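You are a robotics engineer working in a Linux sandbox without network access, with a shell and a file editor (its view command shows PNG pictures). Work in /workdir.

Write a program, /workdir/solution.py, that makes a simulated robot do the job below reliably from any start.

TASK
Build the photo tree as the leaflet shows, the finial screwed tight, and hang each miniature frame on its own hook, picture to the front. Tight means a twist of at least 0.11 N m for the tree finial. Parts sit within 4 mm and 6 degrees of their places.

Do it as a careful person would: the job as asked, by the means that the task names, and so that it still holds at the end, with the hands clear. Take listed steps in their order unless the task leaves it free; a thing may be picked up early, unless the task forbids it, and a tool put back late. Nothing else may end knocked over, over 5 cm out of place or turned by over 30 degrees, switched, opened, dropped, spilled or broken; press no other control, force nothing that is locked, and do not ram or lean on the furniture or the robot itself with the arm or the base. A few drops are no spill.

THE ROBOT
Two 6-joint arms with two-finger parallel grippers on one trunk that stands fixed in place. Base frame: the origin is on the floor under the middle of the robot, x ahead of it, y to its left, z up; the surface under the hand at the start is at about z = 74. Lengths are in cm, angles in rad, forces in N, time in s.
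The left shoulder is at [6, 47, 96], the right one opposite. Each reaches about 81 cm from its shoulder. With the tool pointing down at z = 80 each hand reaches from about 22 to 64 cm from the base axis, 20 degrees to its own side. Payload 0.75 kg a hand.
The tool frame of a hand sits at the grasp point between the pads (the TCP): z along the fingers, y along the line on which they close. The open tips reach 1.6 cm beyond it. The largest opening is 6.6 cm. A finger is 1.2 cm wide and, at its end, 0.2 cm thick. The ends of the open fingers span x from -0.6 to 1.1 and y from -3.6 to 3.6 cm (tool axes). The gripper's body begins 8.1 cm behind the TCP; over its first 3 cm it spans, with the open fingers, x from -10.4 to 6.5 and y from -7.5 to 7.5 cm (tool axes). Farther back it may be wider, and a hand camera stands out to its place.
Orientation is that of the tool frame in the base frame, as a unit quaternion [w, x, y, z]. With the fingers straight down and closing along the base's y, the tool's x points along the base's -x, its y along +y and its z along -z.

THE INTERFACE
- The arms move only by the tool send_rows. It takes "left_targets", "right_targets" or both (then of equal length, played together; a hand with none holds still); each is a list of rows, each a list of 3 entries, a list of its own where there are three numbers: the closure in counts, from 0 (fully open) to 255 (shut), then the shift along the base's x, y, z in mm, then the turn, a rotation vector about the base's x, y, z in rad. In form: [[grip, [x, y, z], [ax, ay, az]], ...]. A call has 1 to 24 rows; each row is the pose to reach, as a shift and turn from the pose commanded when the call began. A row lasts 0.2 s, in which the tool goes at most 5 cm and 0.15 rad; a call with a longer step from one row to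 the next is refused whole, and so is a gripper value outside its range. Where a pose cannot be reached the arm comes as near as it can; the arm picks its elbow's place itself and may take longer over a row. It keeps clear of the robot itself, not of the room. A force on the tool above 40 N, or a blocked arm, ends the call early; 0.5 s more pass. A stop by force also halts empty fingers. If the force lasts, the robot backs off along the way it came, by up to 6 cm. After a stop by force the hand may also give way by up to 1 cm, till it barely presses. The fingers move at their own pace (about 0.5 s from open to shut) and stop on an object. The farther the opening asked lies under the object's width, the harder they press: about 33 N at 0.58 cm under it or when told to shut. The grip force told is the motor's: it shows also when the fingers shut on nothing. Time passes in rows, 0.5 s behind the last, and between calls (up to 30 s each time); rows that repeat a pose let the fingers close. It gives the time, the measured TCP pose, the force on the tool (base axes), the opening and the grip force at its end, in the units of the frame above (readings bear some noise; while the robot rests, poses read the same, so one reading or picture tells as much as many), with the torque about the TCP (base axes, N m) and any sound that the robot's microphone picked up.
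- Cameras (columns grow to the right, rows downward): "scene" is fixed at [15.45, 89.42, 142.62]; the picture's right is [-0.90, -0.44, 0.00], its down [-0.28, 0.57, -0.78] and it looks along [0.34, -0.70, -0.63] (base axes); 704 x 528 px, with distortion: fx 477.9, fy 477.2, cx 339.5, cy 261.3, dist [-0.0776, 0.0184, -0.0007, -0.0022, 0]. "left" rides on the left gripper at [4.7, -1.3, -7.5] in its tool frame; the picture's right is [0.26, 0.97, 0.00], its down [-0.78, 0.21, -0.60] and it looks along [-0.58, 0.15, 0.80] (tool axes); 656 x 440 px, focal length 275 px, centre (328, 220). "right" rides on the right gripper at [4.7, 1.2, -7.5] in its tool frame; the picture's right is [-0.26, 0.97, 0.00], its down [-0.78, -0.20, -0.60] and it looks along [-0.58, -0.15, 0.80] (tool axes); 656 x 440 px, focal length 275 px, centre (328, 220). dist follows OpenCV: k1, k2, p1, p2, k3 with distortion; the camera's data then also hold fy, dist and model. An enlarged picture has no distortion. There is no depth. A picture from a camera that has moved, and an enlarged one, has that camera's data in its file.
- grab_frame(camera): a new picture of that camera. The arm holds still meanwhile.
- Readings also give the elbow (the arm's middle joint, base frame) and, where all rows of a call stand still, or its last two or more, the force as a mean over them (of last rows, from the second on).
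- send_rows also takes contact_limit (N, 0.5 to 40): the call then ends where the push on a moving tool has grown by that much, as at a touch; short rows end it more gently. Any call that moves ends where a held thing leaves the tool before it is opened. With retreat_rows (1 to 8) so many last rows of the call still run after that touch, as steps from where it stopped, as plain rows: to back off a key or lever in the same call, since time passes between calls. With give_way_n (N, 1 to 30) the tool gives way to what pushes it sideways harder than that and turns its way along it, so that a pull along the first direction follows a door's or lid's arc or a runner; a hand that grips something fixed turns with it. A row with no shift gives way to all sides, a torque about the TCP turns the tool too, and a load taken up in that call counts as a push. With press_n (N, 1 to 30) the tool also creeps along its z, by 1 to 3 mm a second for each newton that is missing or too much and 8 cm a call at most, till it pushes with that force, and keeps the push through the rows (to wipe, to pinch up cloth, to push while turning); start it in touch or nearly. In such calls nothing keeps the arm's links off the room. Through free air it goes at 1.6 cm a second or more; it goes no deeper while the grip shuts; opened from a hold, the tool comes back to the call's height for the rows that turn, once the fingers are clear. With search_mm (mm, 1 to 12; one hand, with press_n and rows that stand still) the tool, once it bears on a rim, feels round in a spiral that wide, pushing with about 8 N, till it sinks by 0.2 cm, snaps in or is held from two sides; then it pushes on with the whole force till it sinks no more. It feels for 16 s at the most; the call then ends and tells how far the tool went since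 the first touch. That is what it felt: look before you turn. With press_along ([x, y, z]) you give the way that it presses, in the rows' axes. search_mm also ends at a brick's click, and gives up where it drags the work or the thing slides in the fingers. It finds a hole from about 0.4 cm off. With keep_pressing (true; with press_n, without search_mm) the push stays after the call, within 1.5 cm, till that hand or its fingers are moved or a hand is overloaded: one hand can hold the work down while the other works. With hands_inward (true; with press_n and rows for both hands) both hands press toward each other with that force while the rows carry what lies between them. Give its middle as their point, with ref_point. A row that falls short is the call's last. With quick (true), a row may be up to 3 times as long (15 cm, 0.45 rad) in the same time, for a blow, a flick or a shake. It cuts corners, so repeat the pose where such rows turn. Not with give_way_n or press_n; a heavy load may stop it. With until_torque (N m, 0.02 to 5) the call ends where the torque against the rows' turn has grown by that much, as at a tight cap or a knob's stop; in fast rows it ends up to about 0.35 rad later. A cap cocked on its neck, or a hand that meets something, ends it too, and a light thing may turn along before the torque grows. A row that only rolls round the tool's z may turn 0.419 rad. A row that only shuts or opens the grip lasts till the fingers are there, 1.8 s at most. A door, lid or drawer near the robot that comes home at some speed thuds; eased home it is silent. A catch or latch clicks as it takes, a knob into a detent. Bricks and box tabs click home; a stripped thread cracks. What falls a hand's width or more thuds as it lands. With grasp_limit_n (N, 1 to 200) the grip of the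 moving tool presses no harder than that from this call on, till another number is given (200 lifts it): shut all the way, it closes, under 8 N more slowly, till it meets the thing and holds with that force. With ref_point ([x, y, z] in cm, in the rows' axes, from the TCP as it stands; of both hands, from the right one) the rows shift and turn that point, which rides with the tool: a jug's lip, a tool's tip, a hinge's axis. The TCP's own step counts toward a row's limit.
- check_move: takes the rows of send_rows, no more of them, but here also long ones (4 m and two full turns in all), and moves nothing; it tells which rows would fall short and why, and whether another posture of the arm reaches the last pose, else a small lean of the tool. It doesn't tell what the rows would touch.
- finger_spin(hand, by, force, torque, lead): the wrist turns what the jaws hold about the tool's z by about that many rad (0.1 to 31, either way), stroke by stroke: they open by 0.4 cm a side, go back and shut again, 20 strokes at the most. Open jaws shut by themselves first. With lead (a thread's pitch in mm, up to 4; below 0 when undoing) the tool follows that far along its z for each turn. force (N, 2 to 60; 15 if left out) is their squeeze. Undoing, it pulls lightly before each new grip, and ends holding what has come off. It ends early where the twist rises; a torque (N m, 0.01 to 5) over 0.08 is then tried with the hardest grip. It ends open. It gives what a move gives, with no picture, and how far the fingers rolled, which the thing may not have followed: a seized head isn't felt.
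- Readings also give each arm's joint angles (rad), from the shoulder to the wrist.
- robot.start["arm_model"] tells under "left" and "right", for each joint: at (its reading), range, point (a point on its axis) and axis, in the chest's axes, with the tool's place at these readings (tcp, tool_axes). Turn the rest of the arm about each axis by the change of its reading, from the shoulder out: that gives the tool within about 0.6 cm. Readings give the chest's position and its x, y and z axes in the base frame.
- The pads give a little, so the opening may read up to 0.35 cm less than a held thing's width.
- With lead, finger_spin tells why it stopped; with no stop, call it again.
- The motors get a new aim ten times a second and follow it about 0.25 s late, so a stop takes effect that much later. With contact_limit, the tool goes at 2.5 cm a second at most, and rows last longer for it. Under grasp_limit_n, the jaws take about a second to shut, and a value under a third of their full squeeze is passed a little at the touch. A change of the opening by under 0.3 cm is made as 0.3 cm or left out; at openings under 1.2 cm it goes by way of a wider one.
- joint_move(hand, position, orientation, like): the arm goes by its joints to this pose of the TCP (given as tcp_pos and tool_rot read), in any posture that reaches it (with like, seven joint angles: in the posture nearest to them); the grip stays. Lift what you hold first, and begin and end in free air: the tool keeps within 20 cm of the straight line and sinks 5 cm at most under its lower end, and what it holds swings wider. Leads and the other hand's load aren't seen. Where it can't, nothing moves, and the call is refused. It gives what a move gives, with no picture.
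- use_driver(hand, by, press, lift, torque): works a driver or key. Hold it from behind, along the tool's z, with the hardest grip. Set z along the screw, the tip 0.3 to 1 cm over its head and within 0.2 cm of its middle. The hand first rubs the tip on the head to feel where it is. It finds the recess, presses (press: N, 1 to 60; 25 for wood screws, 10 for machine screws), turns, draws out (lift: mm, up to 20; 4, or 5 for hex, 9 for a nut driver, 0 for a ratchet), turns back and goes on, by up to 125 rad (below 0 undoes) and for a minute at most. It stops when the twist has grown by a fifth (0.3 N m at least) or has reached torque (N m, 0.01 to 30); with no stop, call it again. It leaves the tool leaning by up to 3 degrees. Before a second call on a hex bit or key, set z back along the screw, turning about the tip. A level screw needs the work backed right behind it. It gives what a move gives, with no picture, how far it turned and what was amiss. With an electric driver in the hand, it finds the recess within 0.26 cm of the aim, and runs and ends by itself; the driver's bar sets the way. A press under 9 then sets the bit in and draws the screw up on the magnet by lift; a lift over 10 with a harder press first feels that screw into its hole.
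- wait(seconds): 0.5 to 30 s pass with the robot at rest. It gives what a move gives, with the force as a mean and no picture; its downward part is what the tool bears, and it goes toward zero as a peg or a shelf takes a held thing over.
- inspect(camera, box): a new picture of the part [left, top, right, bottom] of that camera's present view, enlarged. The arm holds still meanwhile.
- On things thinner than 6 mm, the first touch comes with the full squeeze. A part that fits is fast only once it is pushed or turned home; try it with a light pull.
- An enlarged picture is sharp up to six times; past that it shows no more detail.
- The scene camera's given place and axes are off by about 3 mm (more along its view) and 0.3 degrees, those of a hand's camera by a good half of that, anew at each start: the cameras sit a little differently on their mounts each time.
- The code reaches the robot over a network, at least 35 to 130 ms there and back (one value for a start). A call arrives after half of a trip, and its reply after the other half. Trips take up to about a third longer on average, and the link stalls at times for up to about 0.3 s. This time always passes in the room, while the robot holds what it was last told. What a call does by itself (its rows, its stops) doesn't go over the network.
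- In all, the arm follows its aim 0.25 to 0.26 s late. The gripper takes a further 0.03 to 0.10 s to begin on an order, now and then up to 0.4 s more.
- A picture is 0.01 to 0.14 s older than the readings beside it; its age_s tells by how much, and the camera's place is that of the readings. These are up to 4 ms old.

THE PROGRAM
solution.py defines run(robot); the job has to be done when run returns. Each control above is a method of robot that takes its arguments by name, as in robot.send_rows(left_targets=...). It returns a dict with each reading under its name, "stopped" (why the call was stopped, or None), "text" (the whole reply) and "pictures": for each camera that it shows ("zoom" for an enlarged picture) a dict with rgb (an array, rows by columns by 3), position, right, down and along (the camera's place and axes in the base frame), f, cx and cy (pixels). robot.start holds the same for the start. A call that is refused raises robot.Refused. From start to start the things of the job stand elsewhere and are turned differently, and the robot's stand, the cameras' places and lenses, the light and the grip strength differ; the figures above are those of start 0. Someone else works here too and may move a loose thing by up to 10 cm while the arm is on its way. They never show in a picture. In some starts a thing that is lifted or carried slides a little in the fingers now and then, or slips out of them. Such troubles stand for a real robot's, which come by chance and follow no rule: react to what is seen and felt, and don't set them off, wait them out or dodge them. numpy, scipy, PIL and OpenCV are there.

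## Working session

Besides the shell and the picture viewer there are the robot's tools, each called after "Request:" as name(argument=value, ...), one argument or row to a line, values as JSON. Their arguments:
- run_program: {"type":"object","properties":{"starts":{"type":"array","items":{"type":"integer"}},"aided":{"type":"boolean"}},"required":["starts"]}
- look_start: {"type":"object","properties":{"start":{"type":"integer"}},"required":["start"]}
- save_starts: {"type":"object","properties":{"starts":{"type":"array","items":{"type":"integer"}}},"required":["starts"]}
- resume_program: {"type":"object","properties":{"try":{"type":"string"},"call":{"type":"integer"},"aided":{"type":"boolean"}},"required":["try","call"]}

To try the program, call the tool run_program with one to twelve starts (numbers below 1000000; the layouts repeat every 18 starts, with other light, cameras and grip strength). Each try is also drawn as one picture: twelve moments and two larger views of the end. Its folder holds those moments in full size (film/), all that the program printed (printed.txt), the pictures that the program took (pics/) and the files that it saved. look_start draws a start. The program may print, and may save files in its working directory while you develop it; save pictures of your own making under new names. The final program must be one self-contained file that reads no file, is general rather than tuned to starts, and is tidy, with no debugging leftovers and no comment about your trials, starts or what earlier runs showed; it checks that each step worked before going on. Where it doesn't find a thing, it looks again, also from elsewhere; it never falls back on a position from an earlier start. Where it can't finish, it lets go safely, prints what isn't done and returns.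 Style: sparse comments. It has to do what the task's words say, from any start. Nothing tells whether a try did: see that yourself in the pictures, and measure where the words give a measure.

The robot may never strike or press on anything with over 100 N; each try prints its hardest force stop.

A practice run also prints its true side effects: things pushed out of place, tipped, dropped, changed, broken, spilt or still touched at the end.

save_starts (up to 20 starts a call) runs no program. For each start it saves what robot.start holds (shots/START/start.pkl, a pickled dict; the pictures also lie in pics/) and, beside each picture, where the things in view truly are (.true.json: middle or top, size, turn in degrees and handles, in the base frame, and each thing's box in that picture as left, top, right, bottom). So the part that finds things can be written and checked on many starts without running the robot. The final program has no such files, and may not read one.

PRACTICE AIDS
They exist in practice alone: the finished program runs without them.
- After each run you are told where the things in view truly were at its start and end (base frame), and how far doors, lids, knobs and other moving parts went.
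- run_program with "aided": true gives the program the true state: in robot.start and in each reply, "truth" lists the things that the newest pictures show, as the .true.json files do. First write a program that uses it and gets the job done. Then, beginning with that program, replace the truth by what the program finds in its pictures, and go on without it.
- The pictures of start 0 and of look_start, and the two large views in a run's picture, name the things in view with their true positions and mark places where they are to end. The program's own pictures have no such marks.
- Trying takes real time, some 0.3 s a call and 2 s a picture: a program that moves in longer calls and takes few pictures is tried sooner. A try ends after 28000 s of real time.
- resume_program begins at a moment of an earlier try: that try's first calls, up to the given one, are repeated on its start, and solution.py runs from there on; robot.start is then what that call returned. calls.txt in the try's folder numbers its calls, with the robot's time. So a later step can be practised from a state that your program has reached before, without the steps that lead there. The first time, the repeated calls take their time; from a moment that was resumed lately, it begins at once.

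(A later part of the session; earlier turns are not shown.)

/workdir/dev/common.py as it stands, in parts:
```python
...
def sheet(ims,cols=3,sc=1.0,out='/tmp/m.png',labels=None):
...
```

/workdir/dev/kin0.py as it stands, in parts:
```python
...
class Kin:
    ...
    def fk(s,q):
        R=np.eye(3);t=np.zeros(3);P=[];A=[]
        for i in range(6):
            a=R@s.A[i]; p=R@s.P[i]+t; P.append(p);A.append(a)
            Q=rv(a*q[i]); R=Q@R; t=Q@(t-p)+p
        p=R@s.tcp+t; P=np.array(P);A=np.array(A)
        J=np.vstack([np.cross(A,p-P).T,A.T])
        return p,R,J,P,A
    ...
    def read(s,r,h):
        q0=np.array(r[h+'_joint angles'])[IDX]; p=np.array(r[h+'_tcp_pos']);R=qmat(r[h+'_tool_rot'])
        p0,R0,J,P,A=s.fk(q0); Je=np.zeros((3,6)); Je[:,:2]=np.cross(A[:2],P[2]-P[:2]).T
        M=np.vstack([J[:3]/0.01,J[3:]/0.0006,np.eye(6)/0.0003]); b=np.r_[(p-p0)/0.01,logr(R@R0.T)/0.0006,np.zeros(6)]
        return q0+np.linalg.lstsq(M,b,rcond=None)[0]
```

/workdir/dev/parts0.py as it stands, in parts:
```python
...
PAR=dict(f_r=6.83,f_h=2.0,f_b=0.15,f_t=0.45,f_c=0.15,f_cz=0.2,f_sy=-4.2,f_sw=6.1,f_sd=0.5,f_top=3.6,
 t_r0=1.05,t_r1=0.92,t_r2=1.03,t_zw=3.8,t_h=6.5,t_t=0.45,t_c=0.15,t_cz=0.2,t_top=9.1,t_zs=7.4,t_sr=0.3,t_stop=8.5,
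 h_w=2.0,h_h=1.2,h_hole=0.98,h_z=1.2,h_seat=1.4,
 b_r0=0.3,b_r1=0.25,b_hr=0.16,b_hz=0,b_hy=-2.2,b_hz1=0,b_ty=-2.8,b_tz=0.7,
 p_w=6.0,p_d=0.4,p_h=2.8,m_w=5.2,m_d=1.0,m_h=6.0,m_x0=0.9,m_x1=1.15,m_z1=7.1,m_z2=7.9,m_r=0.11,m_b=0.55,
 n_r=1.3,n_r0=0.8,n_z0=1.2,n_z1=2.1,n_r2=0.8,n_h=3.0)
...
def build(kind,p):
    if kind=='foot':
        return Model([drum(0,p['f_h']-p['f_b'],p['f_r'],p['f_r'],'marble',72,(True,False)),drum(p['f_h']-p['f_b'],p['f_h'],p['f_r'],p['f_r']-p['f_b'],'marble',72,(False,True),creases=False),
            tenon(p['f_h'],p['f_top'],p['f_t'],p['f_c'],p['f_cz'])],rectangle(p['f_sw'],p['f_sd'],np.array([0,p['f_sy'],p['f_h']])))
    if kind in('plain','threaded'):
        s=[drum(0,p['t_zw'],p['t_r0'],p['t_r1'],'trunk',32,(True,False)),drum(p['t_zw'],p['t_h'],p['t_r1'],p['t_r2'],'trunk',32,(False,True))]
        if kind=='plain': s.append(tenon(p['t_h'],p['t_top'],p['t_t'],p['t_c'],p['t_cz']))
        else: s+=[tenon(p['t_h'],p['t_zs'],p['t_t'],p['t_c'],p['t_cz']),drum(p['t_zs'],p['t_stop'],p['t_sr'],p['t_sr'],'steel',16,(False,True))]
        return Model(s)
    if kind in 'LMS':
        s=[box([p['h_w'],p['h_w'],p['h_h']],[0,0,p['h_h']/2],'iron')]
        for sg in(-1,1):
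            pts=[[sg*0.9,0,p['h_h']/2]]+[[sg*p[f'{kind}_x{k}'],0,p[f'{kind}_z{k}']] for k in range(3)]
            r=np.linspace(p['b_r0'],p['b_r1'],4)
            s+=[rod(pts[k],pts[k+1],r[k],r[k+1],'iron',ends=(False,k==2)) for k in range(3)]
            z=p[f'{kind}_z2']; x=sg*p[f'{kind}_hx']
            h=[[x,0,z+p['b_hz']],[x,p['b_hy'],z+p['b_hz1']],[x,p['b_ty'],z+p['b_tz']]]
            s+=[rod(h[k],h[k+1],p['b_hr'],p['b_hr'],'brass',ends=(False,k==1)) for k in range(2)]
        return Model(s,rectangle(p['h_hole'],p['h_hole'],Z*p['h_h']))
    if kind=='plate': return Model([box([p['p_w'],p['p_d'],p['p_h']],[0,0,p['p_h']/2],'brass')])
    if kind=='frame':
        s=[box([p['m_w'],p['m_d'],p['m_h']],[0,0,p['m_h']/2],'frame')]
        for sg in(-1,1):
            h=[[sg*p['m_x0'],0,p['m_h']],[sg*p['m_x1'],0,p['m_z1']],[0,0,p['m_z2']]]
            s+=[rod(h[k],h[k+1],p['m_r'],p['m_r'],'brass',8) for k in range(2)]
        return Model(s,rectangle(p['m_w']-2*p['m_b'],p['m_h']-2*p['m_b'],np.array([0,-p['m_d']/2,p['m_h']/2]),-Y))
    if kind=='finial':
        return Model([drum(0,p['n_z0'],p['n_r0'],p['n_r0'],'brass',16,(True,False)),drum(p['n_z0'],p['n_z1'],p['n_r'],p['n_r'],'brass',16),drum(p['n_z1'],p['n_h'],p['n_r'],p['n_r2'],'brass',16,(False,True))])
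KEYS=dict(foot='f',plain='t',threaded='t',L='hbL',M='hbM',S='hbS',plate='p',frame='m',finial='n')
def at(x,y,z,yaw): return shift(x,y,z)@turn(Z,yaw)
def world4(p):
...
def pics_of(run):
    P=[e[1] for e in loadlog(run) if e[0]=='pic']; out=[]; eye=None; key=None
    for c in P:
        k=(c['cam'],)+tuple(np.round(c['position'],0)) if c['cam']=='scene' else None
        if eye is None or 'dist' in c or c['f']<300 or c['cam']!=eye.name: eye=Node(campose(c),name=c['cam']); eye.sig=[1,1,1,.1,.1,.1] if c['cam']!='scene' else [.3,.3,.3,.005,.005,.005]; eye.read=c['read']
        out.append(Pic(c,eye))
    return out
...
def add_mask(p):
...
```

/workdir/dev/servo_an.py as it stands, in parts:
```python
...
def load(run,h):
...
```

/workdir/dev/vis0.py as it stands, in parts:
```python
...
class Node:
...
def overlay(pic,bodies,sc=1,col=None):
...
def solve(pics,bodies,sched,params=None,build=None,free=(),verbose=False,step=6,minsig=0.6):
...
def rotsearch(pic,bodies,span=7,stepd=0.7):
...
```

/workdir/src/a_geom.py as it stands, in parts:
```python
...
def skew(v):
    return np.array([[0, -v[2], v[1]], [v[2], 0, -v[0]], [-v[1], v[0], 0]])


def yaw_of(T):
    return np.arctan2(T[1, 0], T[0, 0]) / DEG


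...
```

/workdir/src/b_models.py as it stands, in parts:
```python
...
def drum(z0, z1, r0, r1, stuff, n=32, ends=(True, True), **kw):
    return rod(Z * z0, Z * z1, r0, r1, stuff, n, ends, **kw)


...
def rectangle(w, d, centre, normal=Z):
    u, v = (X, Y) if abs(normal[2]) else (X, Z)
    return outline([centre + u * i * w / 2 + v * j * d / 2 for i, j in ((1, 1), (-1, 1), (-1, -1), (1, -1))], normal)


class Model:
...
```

View /tmp/m.png

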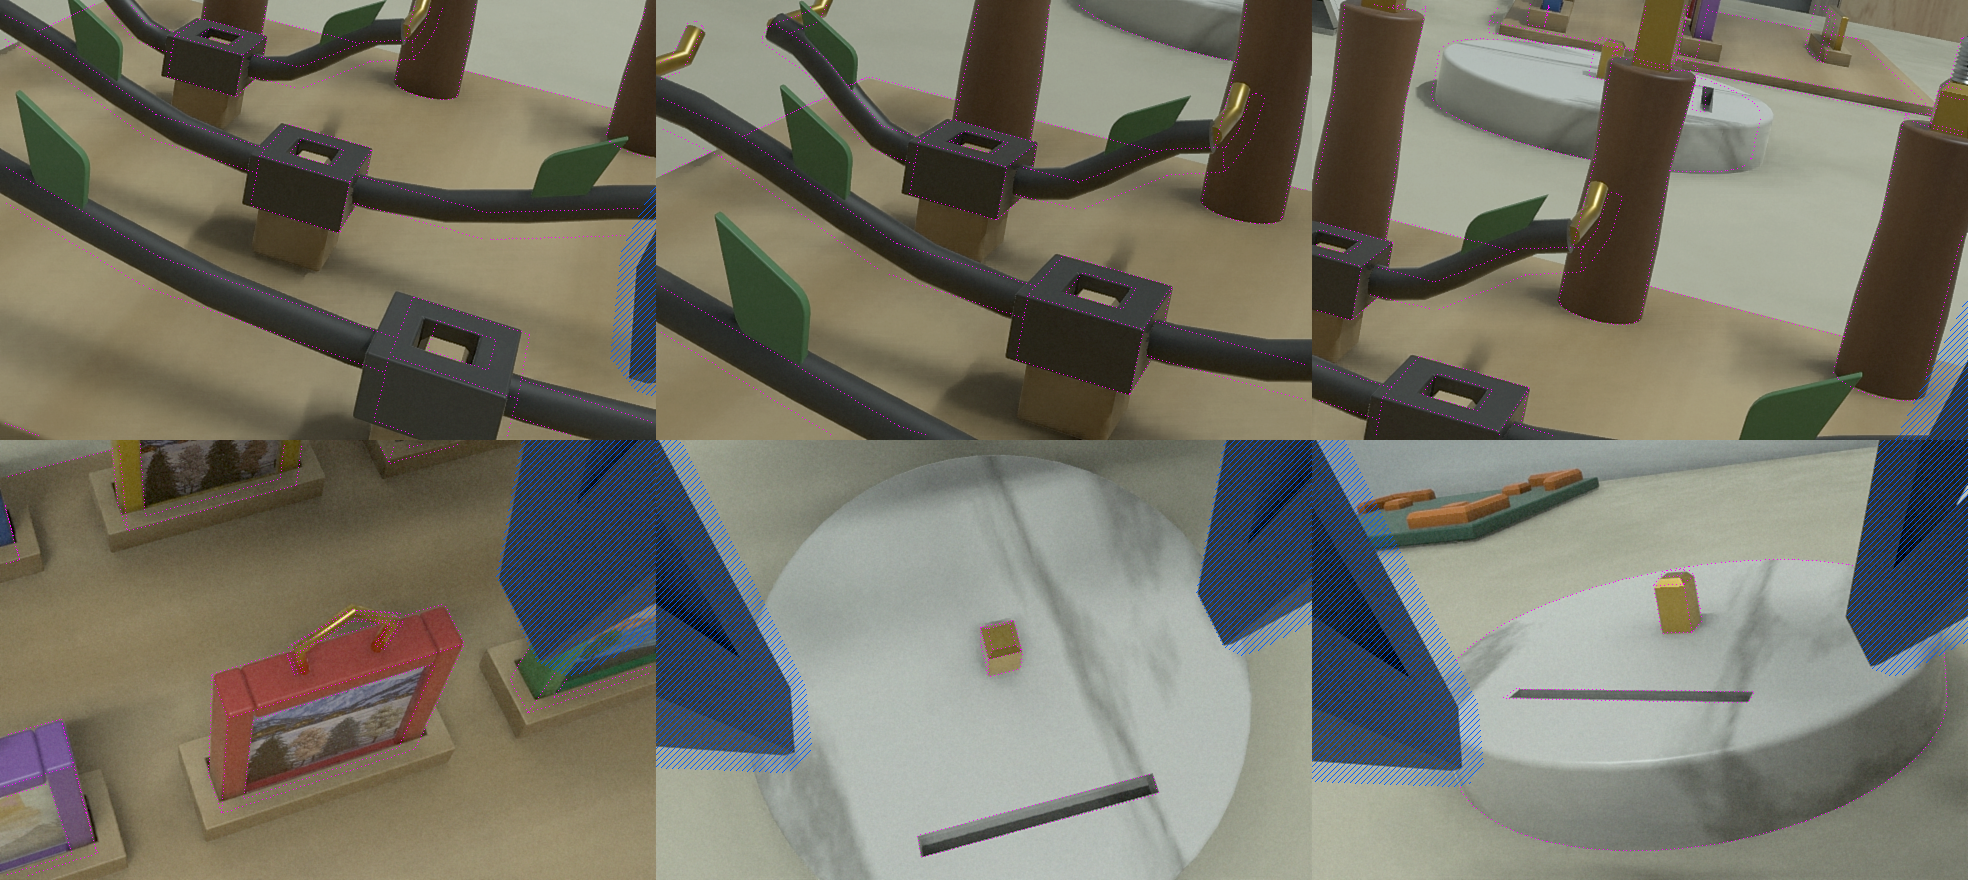

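```bash
cd /workdir; cat > /tmp/t.py <<'EOF'
import sys; sys.path.insert(0,'dev')
from parts0 import *
P=pics_of('008'); par=dict(PAR)
for c,L in (('L',14.0),('M',9.5),('S',5.0)):
    for k,(fr,z) in enumerate(((0.3,0.9),(0.75,2.0),(1.04,2.3))): par[f'{c}_x{k}']=1+(L-1)*fr; par[f'{c}_z{k}']=z
    par[f'{c}_hx']=L+.1
par['f_r']=6.85;par['t_h']=6.4
Wd=world4(par)
for p in P: add_mask(p)
E,B,_=pickle.load(open('/tmp/s008.pkl','rb'))
for p,T in zip(P,E):
    p.eye.T=T
    if p.cam!='scene': p.eye.sig=[.8,.8,.8,.1,.1,.1]
for b,T in zip(Wd,B): b.T=T
use=P[1:6]+P[26:27]+P[28:29]+P[30:]
free=[k for k in par if k not in('h_z','h_seat','f_top','p_w','p_h','m_w','t_top','n_h','h_w')]
solve(use,Wd,[.5,.4,.3],step=8)
SS,sd=solve(use,Wd,[.5,.4,.3,.2,.15,.1],par,build,free,step=8)
print({k:round(float(v),2) for k,v in par.items()})
pickle.dump(([p.eye.T for p in P],[b.T for b in Wd],par),open('/tmp/s008b.pkl','wb'))
ims=[]
for i in (45,47,48,55,38,42,70,77,80):
    im=overlay(P[i],Wd); ims.append(im[::-1,::-1])
sheet(ims,3,1.0)
EOF
time python3 /tmp/t.py
```

```text
{'f_r': 6.98, 'f_h': 2.01, 'f_b': 0.13, 'f_t': 0.45, 'f_c': 0.14, 'f_cz': 0.2, 'f_sy': -4.2, 'f_sw': 6.12, 'f_sd': 0.48, 'f_top': 3.6, 't_r0': 1.11, 't_r1': 1.0, 't_r2': 1.08, 't_zw': 4.31, 't_h': 6.29, 't_t': 0.45, 't_c': 0.14, 't_cz': 0.2, 't_top': 9.1, 't_zs': 7.47, 't_sr': 0.29, 't_stop': 8.42, 'h_w': 2.0, 'h_h': 1.22, 'h_hole': 0.98, 'h_z': 1.2, 'h_seat': 1.4, 'b_r0': 0.34, 'b_r1': 0.34, 'b_hr': 0.19, 'b_hz': 0.0, 'b_hy': -2.2, 'b_hz1': -0.02, 'b_ty': -2.61, 'b_tz': 0.48, 'p_w': 6.0, 'p_d': 0.36, 'p_h': 2.8, 'm_w': 5.2, 'm_d': 0.95, 'm_h': 5.8, 'm_x0': 0.93, 'm_x1': 1.14, 'm_z1': 6.94, 'm_z2': 7.91, 'm_r': -0.02, 'm_b': 0.57, 'n_r': 1.29, 'n_r0': 0.8, 'n_z0': 1.49, 'n_z1': 2.54, 'n_r2': 0.7, 'n_h': 3.0, 'L_x0': 4.19,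 'L_z0': 0.86, 'L_x1': 11.15, 'L_z1': 2.39, 'L_x2': 13.99, 'L_z2': 2.65, 'L_hx': 13.99, 'M_x0': 3.1, 'M_z0': 0.83, 'M_x1': 7.73, 'M_z1': 2.4, 'M_x2': 9.49, 'M_z2': 2.63, 'M_hx': 9.5, 'S_x0': 2.08, 'S_z0': 0.76, 'S_x1': 4.25, 'S_z1': 2.42, 'S_x2': 5.0, 'S_z2': 2.63, 'S_hx': 5.0}
real	0m23.739s
user	0m23.679s
sys	0m0.454s
```

View /tmp/m.png

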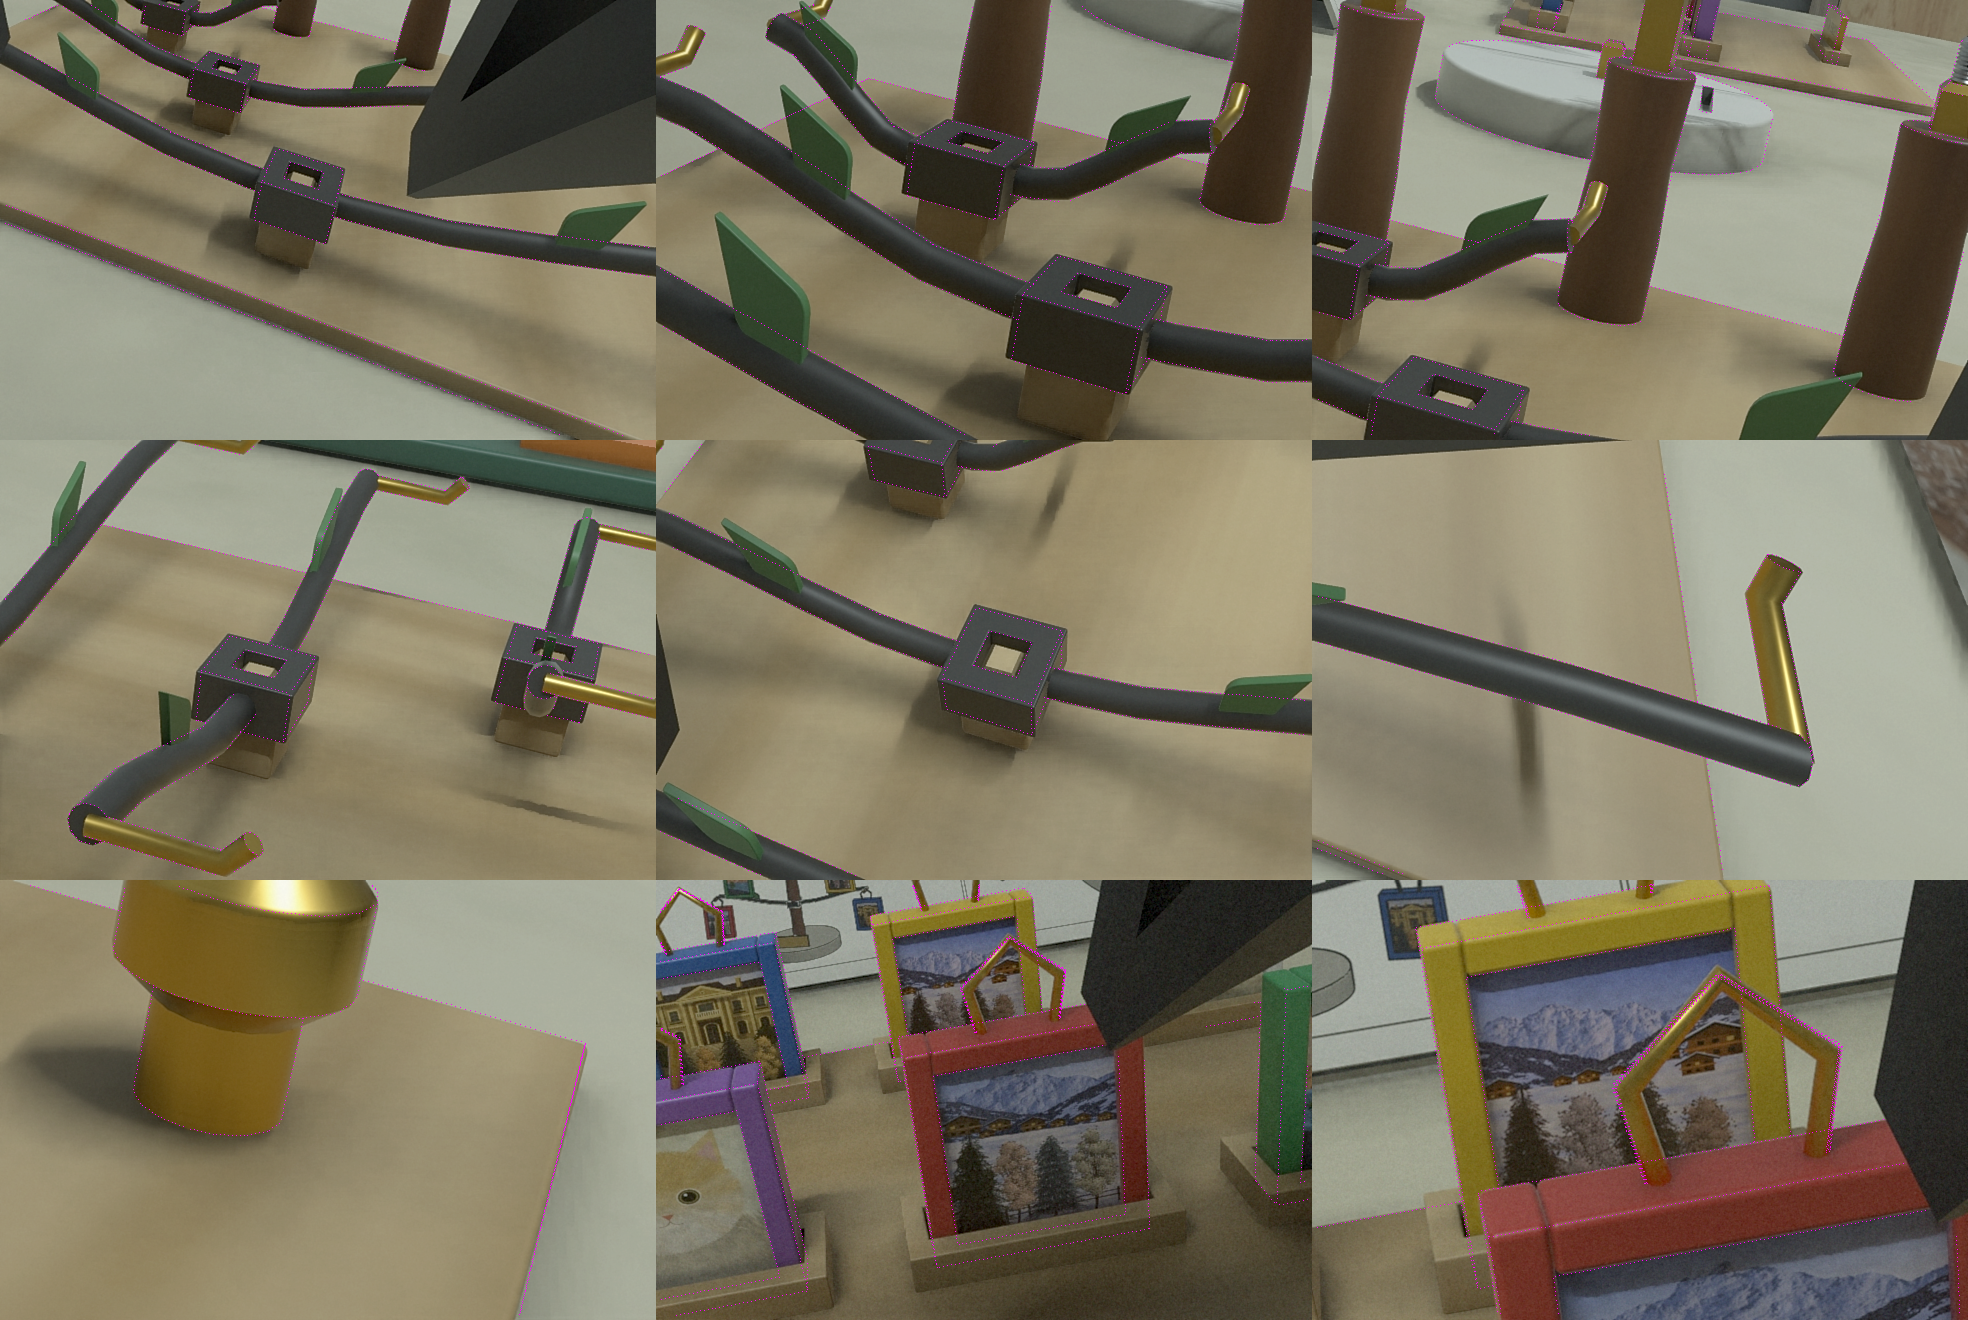

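```bash
cd /workdir; python3 - <<'EOF'
s=open('dev/parts0.py').read()
s=s.replace("box([p['h_w'],p['h_w'],p['h_h']]","box([p['h_w'],p['h_d'],p['h_h']]")
s=s.replace("""[drum(0,p['t_zw'],p['t_r0'],p['t_r1'],'trunk',32,(True,False)),""","""[drum(0,p['t_za'],p['t_r0'],p['t_ra'],'trunk',32,(True,False)),drum(p['t_za'],p['t_zw'],p['t_ra'],p['t_r1'],'trunk',32,(False,False)),""")
s=s.replace("""drum(p['n_z0'],p['n_z1'],p['n_r'],p['n_r'],'brass',16),""","""drum(p['n_z0'],p['n_za'],p['n_r0'],p['n_r'],'brass',16,(False,False)),drum(p['n_za'],p['n_z1'],p['n_r'],p['n_r'],'brass',16),""")
s=s.replace("    if kind=='plate'","""    if kind=='holder': return Model([box([p['o_w'],p['o_d'],p['o_h']],[0,0,p['o_h']/2],'wood')],rectangle(p['o_iw'],p['o_id'],Z*p['o_h']))
    if kind=='pholder': return Model([box([p['q_w'],p['q_d'],p['q_h']],[0,0,p['q_h']/2],'wood')],rectangle(p['q_iw'],p['q_id'],Z*p['q_h']))
    if kind=='seat': return Model([box([p['s_w'],p['s_w'],1.2],[0,0,-.6],'wood')])
    if kind=='plate'""")
s=s.replace("finial='n')","finial='n',holder='o',pholder='q',seat='s')")
open('dev/parts0.py','w').write(s)
EOF
cat > /tmp/t.py <<'EOF'
import sys; sys.path.insert(0,'dev')
from parts0 import *
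P=pics_of('008')
E,B,par=pickle.load(open('/tmp/s008b.pkl','rb'))
par.update(h_w=2.2,h_d=2.2,t_za=2.0,t_ra=1.1,n_z0=1.15,n_za=1.5,m_r=0.12,m_x0=.8,m_x1=1.03,m_z1=6.9,m_z2=7.8,o_w=6.3,o_d=2.0,o_h=1.0,o_iw=5.5,o_id=1.25,q_w=7.1,q_d=1.5,q_h=1.0,q_iw=6.3,q_id=.7,s_w=1.5,m_d=1.0)
Wd=world4(par)
for p in P: add_mask(p)
for p,T in zip(P,E):
    p.eye.T=T
    if p.cam!='scene': p.eye.sig=[.8,.8,.8,.1,.1,.1]
for b,T in zip(Wd,B): b.T=T
for b in list(Wd):
    k={'frame':'holder','plate':'pholder','L':'seat','M':'seat','S':'seat'}.get(b.name)
    if k:
        n=Node(b.T,build(k,par),k); n.kind=k;n.keys=KEYS[k]; n.sig=[.1,.1,.002,1e-4,1e-4,.02]; Wd.append(n)
use=P[1:6]+P[26:27]+P[28:29]+P[30:]
free=[k for k in par if k not in('h_z','h_seat','f_top','p_w','p_h','m_w','t_top','n_h','m_r')]
SS,sd=solve(use,Wd,[.2,.2,.15,.1,.07,.07],par,build,free,step=6)
print({k:round(float(v),2) for k,v in par.items()})
pickle.dump(([p.eye.T for p in P],[b.T for b in Wd],par),open('/tmp/s008c.pkl','wb'))
for b in Wd[2:]:
    ref=Wd[0] if b.T[1,3]>0 else Wd[1]
    T=inv(ref.T)@b.T; print(b.name,T[:3,3].round(2),round(yaw_of(T),1),end=' | ')
ims=[]
for i in (47,63,74,80,97,102):
    im=overlay(P[i],Wd); ims.append(im[::-1,::-1])
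sheet(ims,3,1.0)
def back(p,u,z):
    r=p.eye.T[:3,:3]@np.r_[(np.array(u)-p.c)/p.f,1]; o=p.eye.T[:3,3]; return (o+r*(z-o[2])/r[2]).round(1)
print('\ntable',[back(P[26],u,74) for u in ((427,62),(270,3),(330,260),(302,337),(200,318))])
EOF
time python3 /tmp/t.py
```

```text
{'f_r': 6.99, 'f_h': 2.0, 'f_b': 0.14, 'f_t': 0.45, 'f_c': 0.14, 'f_cz': 0.2, 'f_sy': -4.2, 'f_sw': 6.13, 'f_sd': 0.49, 'f_top': 3.6, 't_r0': 1.09, 't_r1': 0.98, 't_r2': 1.09, 't_zw': 3.89, 't_h': 6.28, 't_t': 0.45, 't_c': 0.14, 't_cz': 0.2, 't_top': 9.1, 't_zs': 7.46, 't_sr': 0.29, 't_stop': 8.42, 'h_w': 2.19, 'h_h': 1.19, 'h_hole': 0.98, 'h_z': 1.2, 'h_seat': 1.4, 'b_r0': 0.34, 'b_r1': 0.35, 'b_hr': 0.19, 'b_hz': -0.0, 'b_hy': -2.2, 'b_hz1': -0.0, 'b_ty': -2.61, 'b_tz': 0.5, 'p_w': 6.0, 'p_d': 0.35, 'p_h': 2.8, 'm_w': 5.2, 'm_d': 0.93, 'm_h': 5.81, 'm_x0': 0.8, 'm_x1': 1.01, 'm_z1': 6.87, 'm_z2': 7.85, 'm_r': 0.12, 'm_b': 0.58, 'n_r': 1.29, 'n_r0': 0.8, 'n_z0': 1.11, 'n_z1': 2.54, 'n_r2': 0.7, 'n_h': 3.0, 'L_x0': 4.11, 'L_z0': 0.82, 'L_x1': 11.23, 'L_z1': 2.38, 'L_x2': 14.02, 'L_z2': 2.62, 'L_hx': 14.01, 'M_x0': 3.08, 'M_z0': 0.8, 'M_x1': 7.76, 'M_z1': 2.38, 'M_x2': 9.51, 'M_z2': 2.61, 'M_hx': 9.51, 'S_x0': 2.09, 'S_z0': 0.73, 'S_x1': 4.24, 'S_z1': 2.38, 'S_x2': 5.01, 'S_z2': 2.61, 'S_hx': 5.01, 'h_d': 2.17, 't_za': 2.03, 't_ra': 1.09, 'n_za': 1.49, 'o_w': 6.41, 'o_d': 2.2, 'o_h': 0.97, 'o_iw': 5.41, 'o_id': 1.12, 'q_w': 7.21, 'q_d': 1.61, 'q_h': 0.8, 'q_iw': 6.27, 'q_id': 0.43, 's_w': 1.55}
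foot [-31.64   6.17   0.  ] -4.0 | threaded [ 9.53 -3.5   0.61] -0.2 | plain [9.53 3.52 0.61] 0.1 | plain [ 9.53 10.53  0.61] -0.0 | L [-10.02   0.01   1.82] 90.0 | M [-4.01  4.02  1.82] 90.0 | S [2.01 8.52 1.82] 90.0 | finial [  7.31 -11.89   0.61] 147.3 | plate [ 0.04 -7.5   0.6 ] 0.0 | frame [0.01 1.06 0.6 ] -0.0 | frame [-8.32  9.59  0.6 ] -0.1 | frame [8.37 1.06 0.6 ] -0.0 | frame [0.01 9.57 0.6 ] -0.1 | frame [8.29 9.56 0.6 ] -0.0 | frame [-8.32  1.06  0.6 ] 0.3 | seat [-10.04   0.03   1.81] 90.2 | seat [-4.01  4.03  1.81] 91.0 | seat [2.02 8.54 1.82] 89.3 | pholder [ 0.02 -7.51  0.6 ] 0.0 | holder [0.02 1.04 0.6 ] -0.0 | holder [-8.32  9.57  0.6 ] 0.0 | holder [8.37 1.04 0.6 ] -0.0 | holder [0.02 9.57 0.6 ] -0.0 | holder [8.36 9.58 0.6 ] -0.1 | holder [-8.32  1.04  0.6 ] 0.0 | 
table [array([20.4, 53. , 74. ]), array([20.1, 31.5, 74. ]), array([62.1, 51.7, 74. ]), array([98.3, 53.5, 74. ]), array([96.6, 23.1, 74. ])]
real	0m30.707s
user	0m30.276s
sys	0m0.455s
```

View /tmp/m.png

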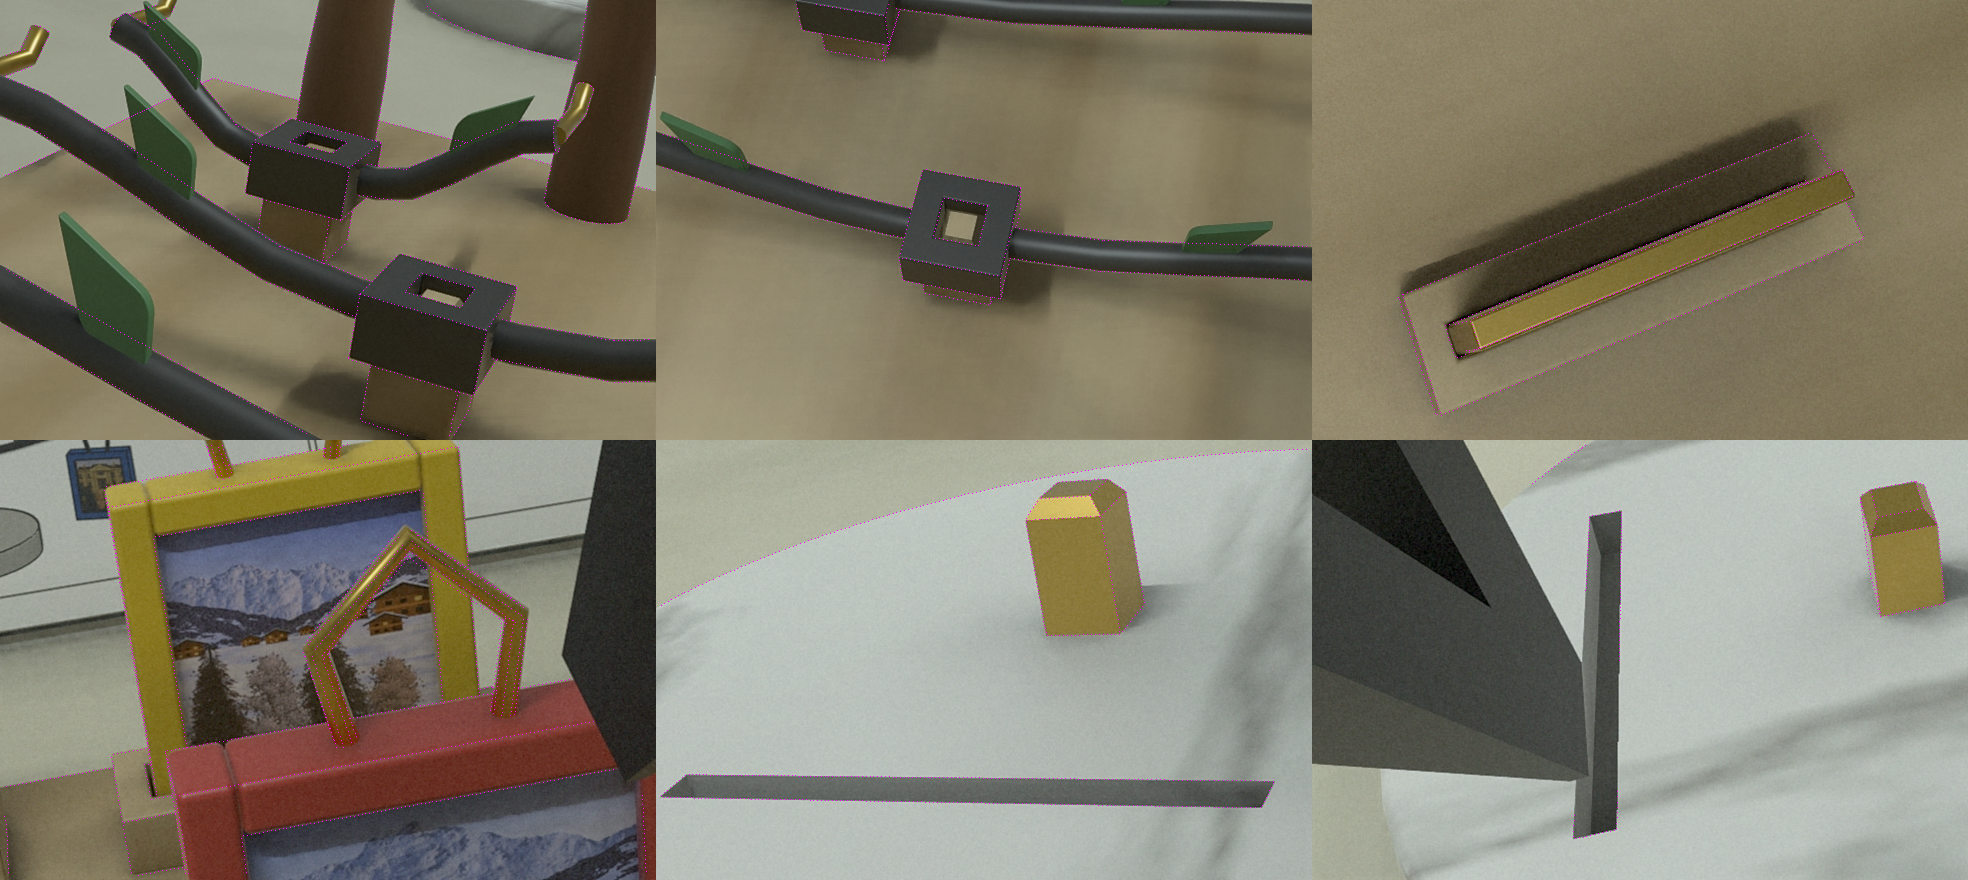

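```bash
cd /workdir; cat > dev/calib_an.py <<'EOF'
import sys; sys.path.insert(0,'dev')
from parts0 import *
E,B,par=pickle.load(open('/tmp/s008c.pkl','rb'))
pickle.dump((B,par),open('dev/world4.pkl','wb'))
Wd=world4(par)
for b in list(Wd):
    k={'frame':'holder','plate':'pholder','L':'seat','M':'seat','S':'seat'}.get(b.name)
    if k: Wd.append(Node(b.T,build(k,par),k))
for b,T in zip(Wd,B): b.T=T; b.sig=None
out={}
for run in ('007_start4','007_start22'):
    P=[p for p in pics_of(run) if p.cam!='scene']; res=[]
    for p in P:
        add_mask(p); s=rotsearch(p,Wd); p.eye.sig=[.6,.6,.6,.1,.1,.1]; SS,_=solve([p],Wd,[1,.6,.4,.3,.3],step=3)
        w=np.concatenate([S['wt'] for S in SS])
        res.append((p.cam,p.raw['read'],p.eye.T0,p.eye.T,p.eye.cov,w.mean(),len(w)))
    out[run]=res
pickle.dump(out,open('/tmp/cal.pkl','wb'))
EOF
python3 dev/calib_an.py; cat > /tmp/t.py <<'EOF'
import sys; sys.path.insert(0,'dev')
from parts0 import *
from kin0 import Kin
out=pickle.load(open('/tmp/cal.pkl','rb'))
for run,res in out.items():
  for h in('left','right'):
    K=Kin(h); D=[]
    for cam,r,T0,T,cov,w,n in res:
        if cam!=h or w<0.5: continue
        q=K.read(r,h); p,R,J,P,A=K.fk(q); c=T0[:3,3]
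        Jc=np.vstack([np.cross(A,c-P).T,A.T])
        com=[(P[1]+P[2])/2,(P[2]+P[4])/2,P[4]+0.4*(p-P[4])]; m=[0.8,0.8,0.9]
        G=np.array([sum(m[k]*9.8*np.cross(A[i],com[k]-P[i])[2]/100 for k in range(3) if k>=[0,0,1,2,2,3][i]) for i in range(6)])
        D.append((gap(T,T0),Jc,G,cov,R,c,q,p,P,A))
    def design(d,mode):
        e,Jc,G,cov,R,c,q,p,P,A=d; cols=[Jc]; pri=[.05]*6
        cols.append(np.vstack([R,np.zeros((3,3))])); pri+=[.2]*3
        cols.append(np.vstack([np.zeros((3,3)),R])); pri+=[.004]*3
        if 'g' in mode: cols.append(Jc[:,1:5]*G[1:5]); pri+=[.01,.01,.1,.1]
        if 'b' in mode: cols.append(np.vstack([np.c_[np.eye(3),-skew(c-P[0])],np.c_[np.zeros((3,3)),np.eye(3)]])); pri+=[.5]*3+[.02]*3
        if 't' in mode: cols.append(np.vstack([-skew(c-p)@R,R])); pri+=[.05]*3
        if 's' in mode: cols+=[Jc*np.sin(q),Jc*np.cos(q)]; pri+=[.02]*12
        if 'l' in mode: cols.append(np.vstack([np.c_[P[2]-P[1],P[4]-P[2]],np.zeros((3,2))])); pri+=[.01]*2
        return np.hstack(cols),np.array(pri)
    for mode in('','g','gt','gb','gbt','gbtl','gbts'):
        H=0;g=0
        for d in D:
            A_,pri=design(d,mode); Wi=np.linalg.inv(d[3]+np.diag([.03]*3+[.001]*3)**2); H=H+A_.T@Wi@A_; g=g+A_.T@Wi@d[0]
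        x=np.linalg.solve(H+np.diag(1/pri**2),g); r=np.array([d[0]-design(d,mode)[0]@x for d in D])
        print(run,h,len(D),mode.ljust(5),'rms',(r.std(0)*[10,10,10,57.3,57.3,57.3]).round(2), (x*1000).round(0).astype(int) if mode in('g','gbt') else '')
    print('  meas sd',(np.median([np.sqrt(np.diag(d[3])) for d in D],0)*[10,10,10,57.3,57.3,57.3]).round(2),'raw',(np.array([d[0] for d in D]).std(0)*[10,10,10,57.3,57.3,57.3]).round(2))
EOF
python3 /tmp/t.py
```

```text
007_start4 left 39       rms [1.44 1.55 1.14 0.21 0.24 0.13] 
007_start4 left 39 g     rms [1.21 1.57 0.99 0.25 0.21 0.12] [  20  -26   -9  -31  -33   42  165 -194  209    0   -5    0   -2   -6  -11    3]
007_start4 left 39 gt    rms [1.21 1.57 0.99 0.25 0.21 0.12] 
007_start4 left 39 gb    rms [0.95 1.34 0.77 0.19 0.2  0.12] 
007_start4 left 39 gbt   rms [0.95 1.34 0.77 0.19 0.2  0.12] [  10   -7  -24  -29  -32   16   44  -90  109    0    0    0    0   -5    0   -1 -645  -90  119    8    4   -2    0   -5  -16]
007_start4 left 39 gbtl  rms [0.95 1.34 0.77 0.19 0.2  0.12] 
007_start4 left 39 gbts  rms [0.91 1.28 0.76 0.17 0.19 0.11] 
  meas sd [0.32 0.19 0.2  0.03 0.09 0.02] raw [1.31 1.91 1.55 0.82 0.51 0.54]
007_start4 right 21       rms [1.69 1.52 1.36 0.22 0.22 0.14] 
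007_start4 right 21 g     rms [1.59 1.39 0.84 0.21 0.2  0.13] [ 13 -19  42 -17 -21  10 257 104 -17   2  -1   0  -2  11 -12  -7]
007_start4 right 21 gt    rms [1.59 1.39 0.84 0.21 0.2  0.13] 
007_start4 right 21 gb    rms [1.71 1.29 0.53 0.14 0.2  0.12] 
007_start4 right 21 gbt   rms [1.71 1.29 0.53 0.14 0.2  0.12] [   4   -5   26  -15  -21    0  212   22   14    0    0    0    0   10   -7  -10 -519   97  177   -8    2    1    1   -1    0]
007_start4 right 21 gbtl  rms [1.71 1.2  0.51 0.14 0.19 0.12] 
007_start4 right 21 gbts  rms [1.12 1.18 0.31 0.13 0.13 0.1 ] 
  meas sd [0.5  0.41 0.37 0.06 0.1  0.04] raw [2.29 1.89 1.77 0.49 0.4  0.33]
007_start22 left 39       rms [1.16 2.1  1.03 0.3  0.19 0.09] 
007_start22 left 39 g     rms [0.89 2.14 0.79 0.32 0.18 0.11] [  21  -32    7  -32  -30   44  120 -169   37    0    1    0   -2   -1  -19   -6]
007_start22 left 39 gt    rms [0.89 2.14 0.79 0.32 0.18 0.11] 
007_start22 left 39 gb    rms [0.75 2.   0.65 0.3  0.14 0.11] 
007_start22 left 39 gbt   rms [0.75 2.   0.65 0.3  0.14 0.11] [  13   -5  -14  -30  -33   19   51  -81  170    0    0    0   -1   -4  -19  -11 -535  -19  457    3   -1   -2    0    1  -19]
007_start22 left 39 gbtl  rms [0.75 2.   0.64 0.3  0.14 0.11] 
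007_start22 left 39 gbts  rms [0.56 1.81 0.6  0.3  0.14 0.13] 
  meas sd [0.34 0.2  0.21 0.04 0.09 0.02] raw [1.47 2.13 1.29 0.94 0.41 0.58]
007_start22 right 21       rms [1.15 1.7  1.55 0.2  0.21 0.07] 
007_start22 right 21 g     rms [1.05 1.55 1.17 0.2  0.23 0.06] [ 14 -13  33 -17 -26   8 226 147  19   1  -3   0  -1   8  -5   3]
007_start22 right 21 gt    rms [1.05 1.55 1.17 0.2  0.23 0.06] 
007_start22 right 21 gb    rms [0.94 0.84 0.97 0.09 0.15 0.05] 
007_start22 right 21 gbt   rms [0.94 0.84 0.97 0.09 0.15 0.05] [   6   21   13  -16  -26    0  115   77    7    0    0    0    0    7   -4    0 -615  -78  148    3   -9    1    0   -1    0]
007_start22 right 21 gbtl  rms [0.86 0.67 0.89 0.09 0.15 0.05] 
007_start22 right 21 gbts  rms [0.6  0.43 0.77 0.07 0.13 0.07] 
  meas sd [0.49 0.39 0.36 0.06 0.09 0.04] raw [2.12 1.9  1.94 0.41 0.2  0.43]
```

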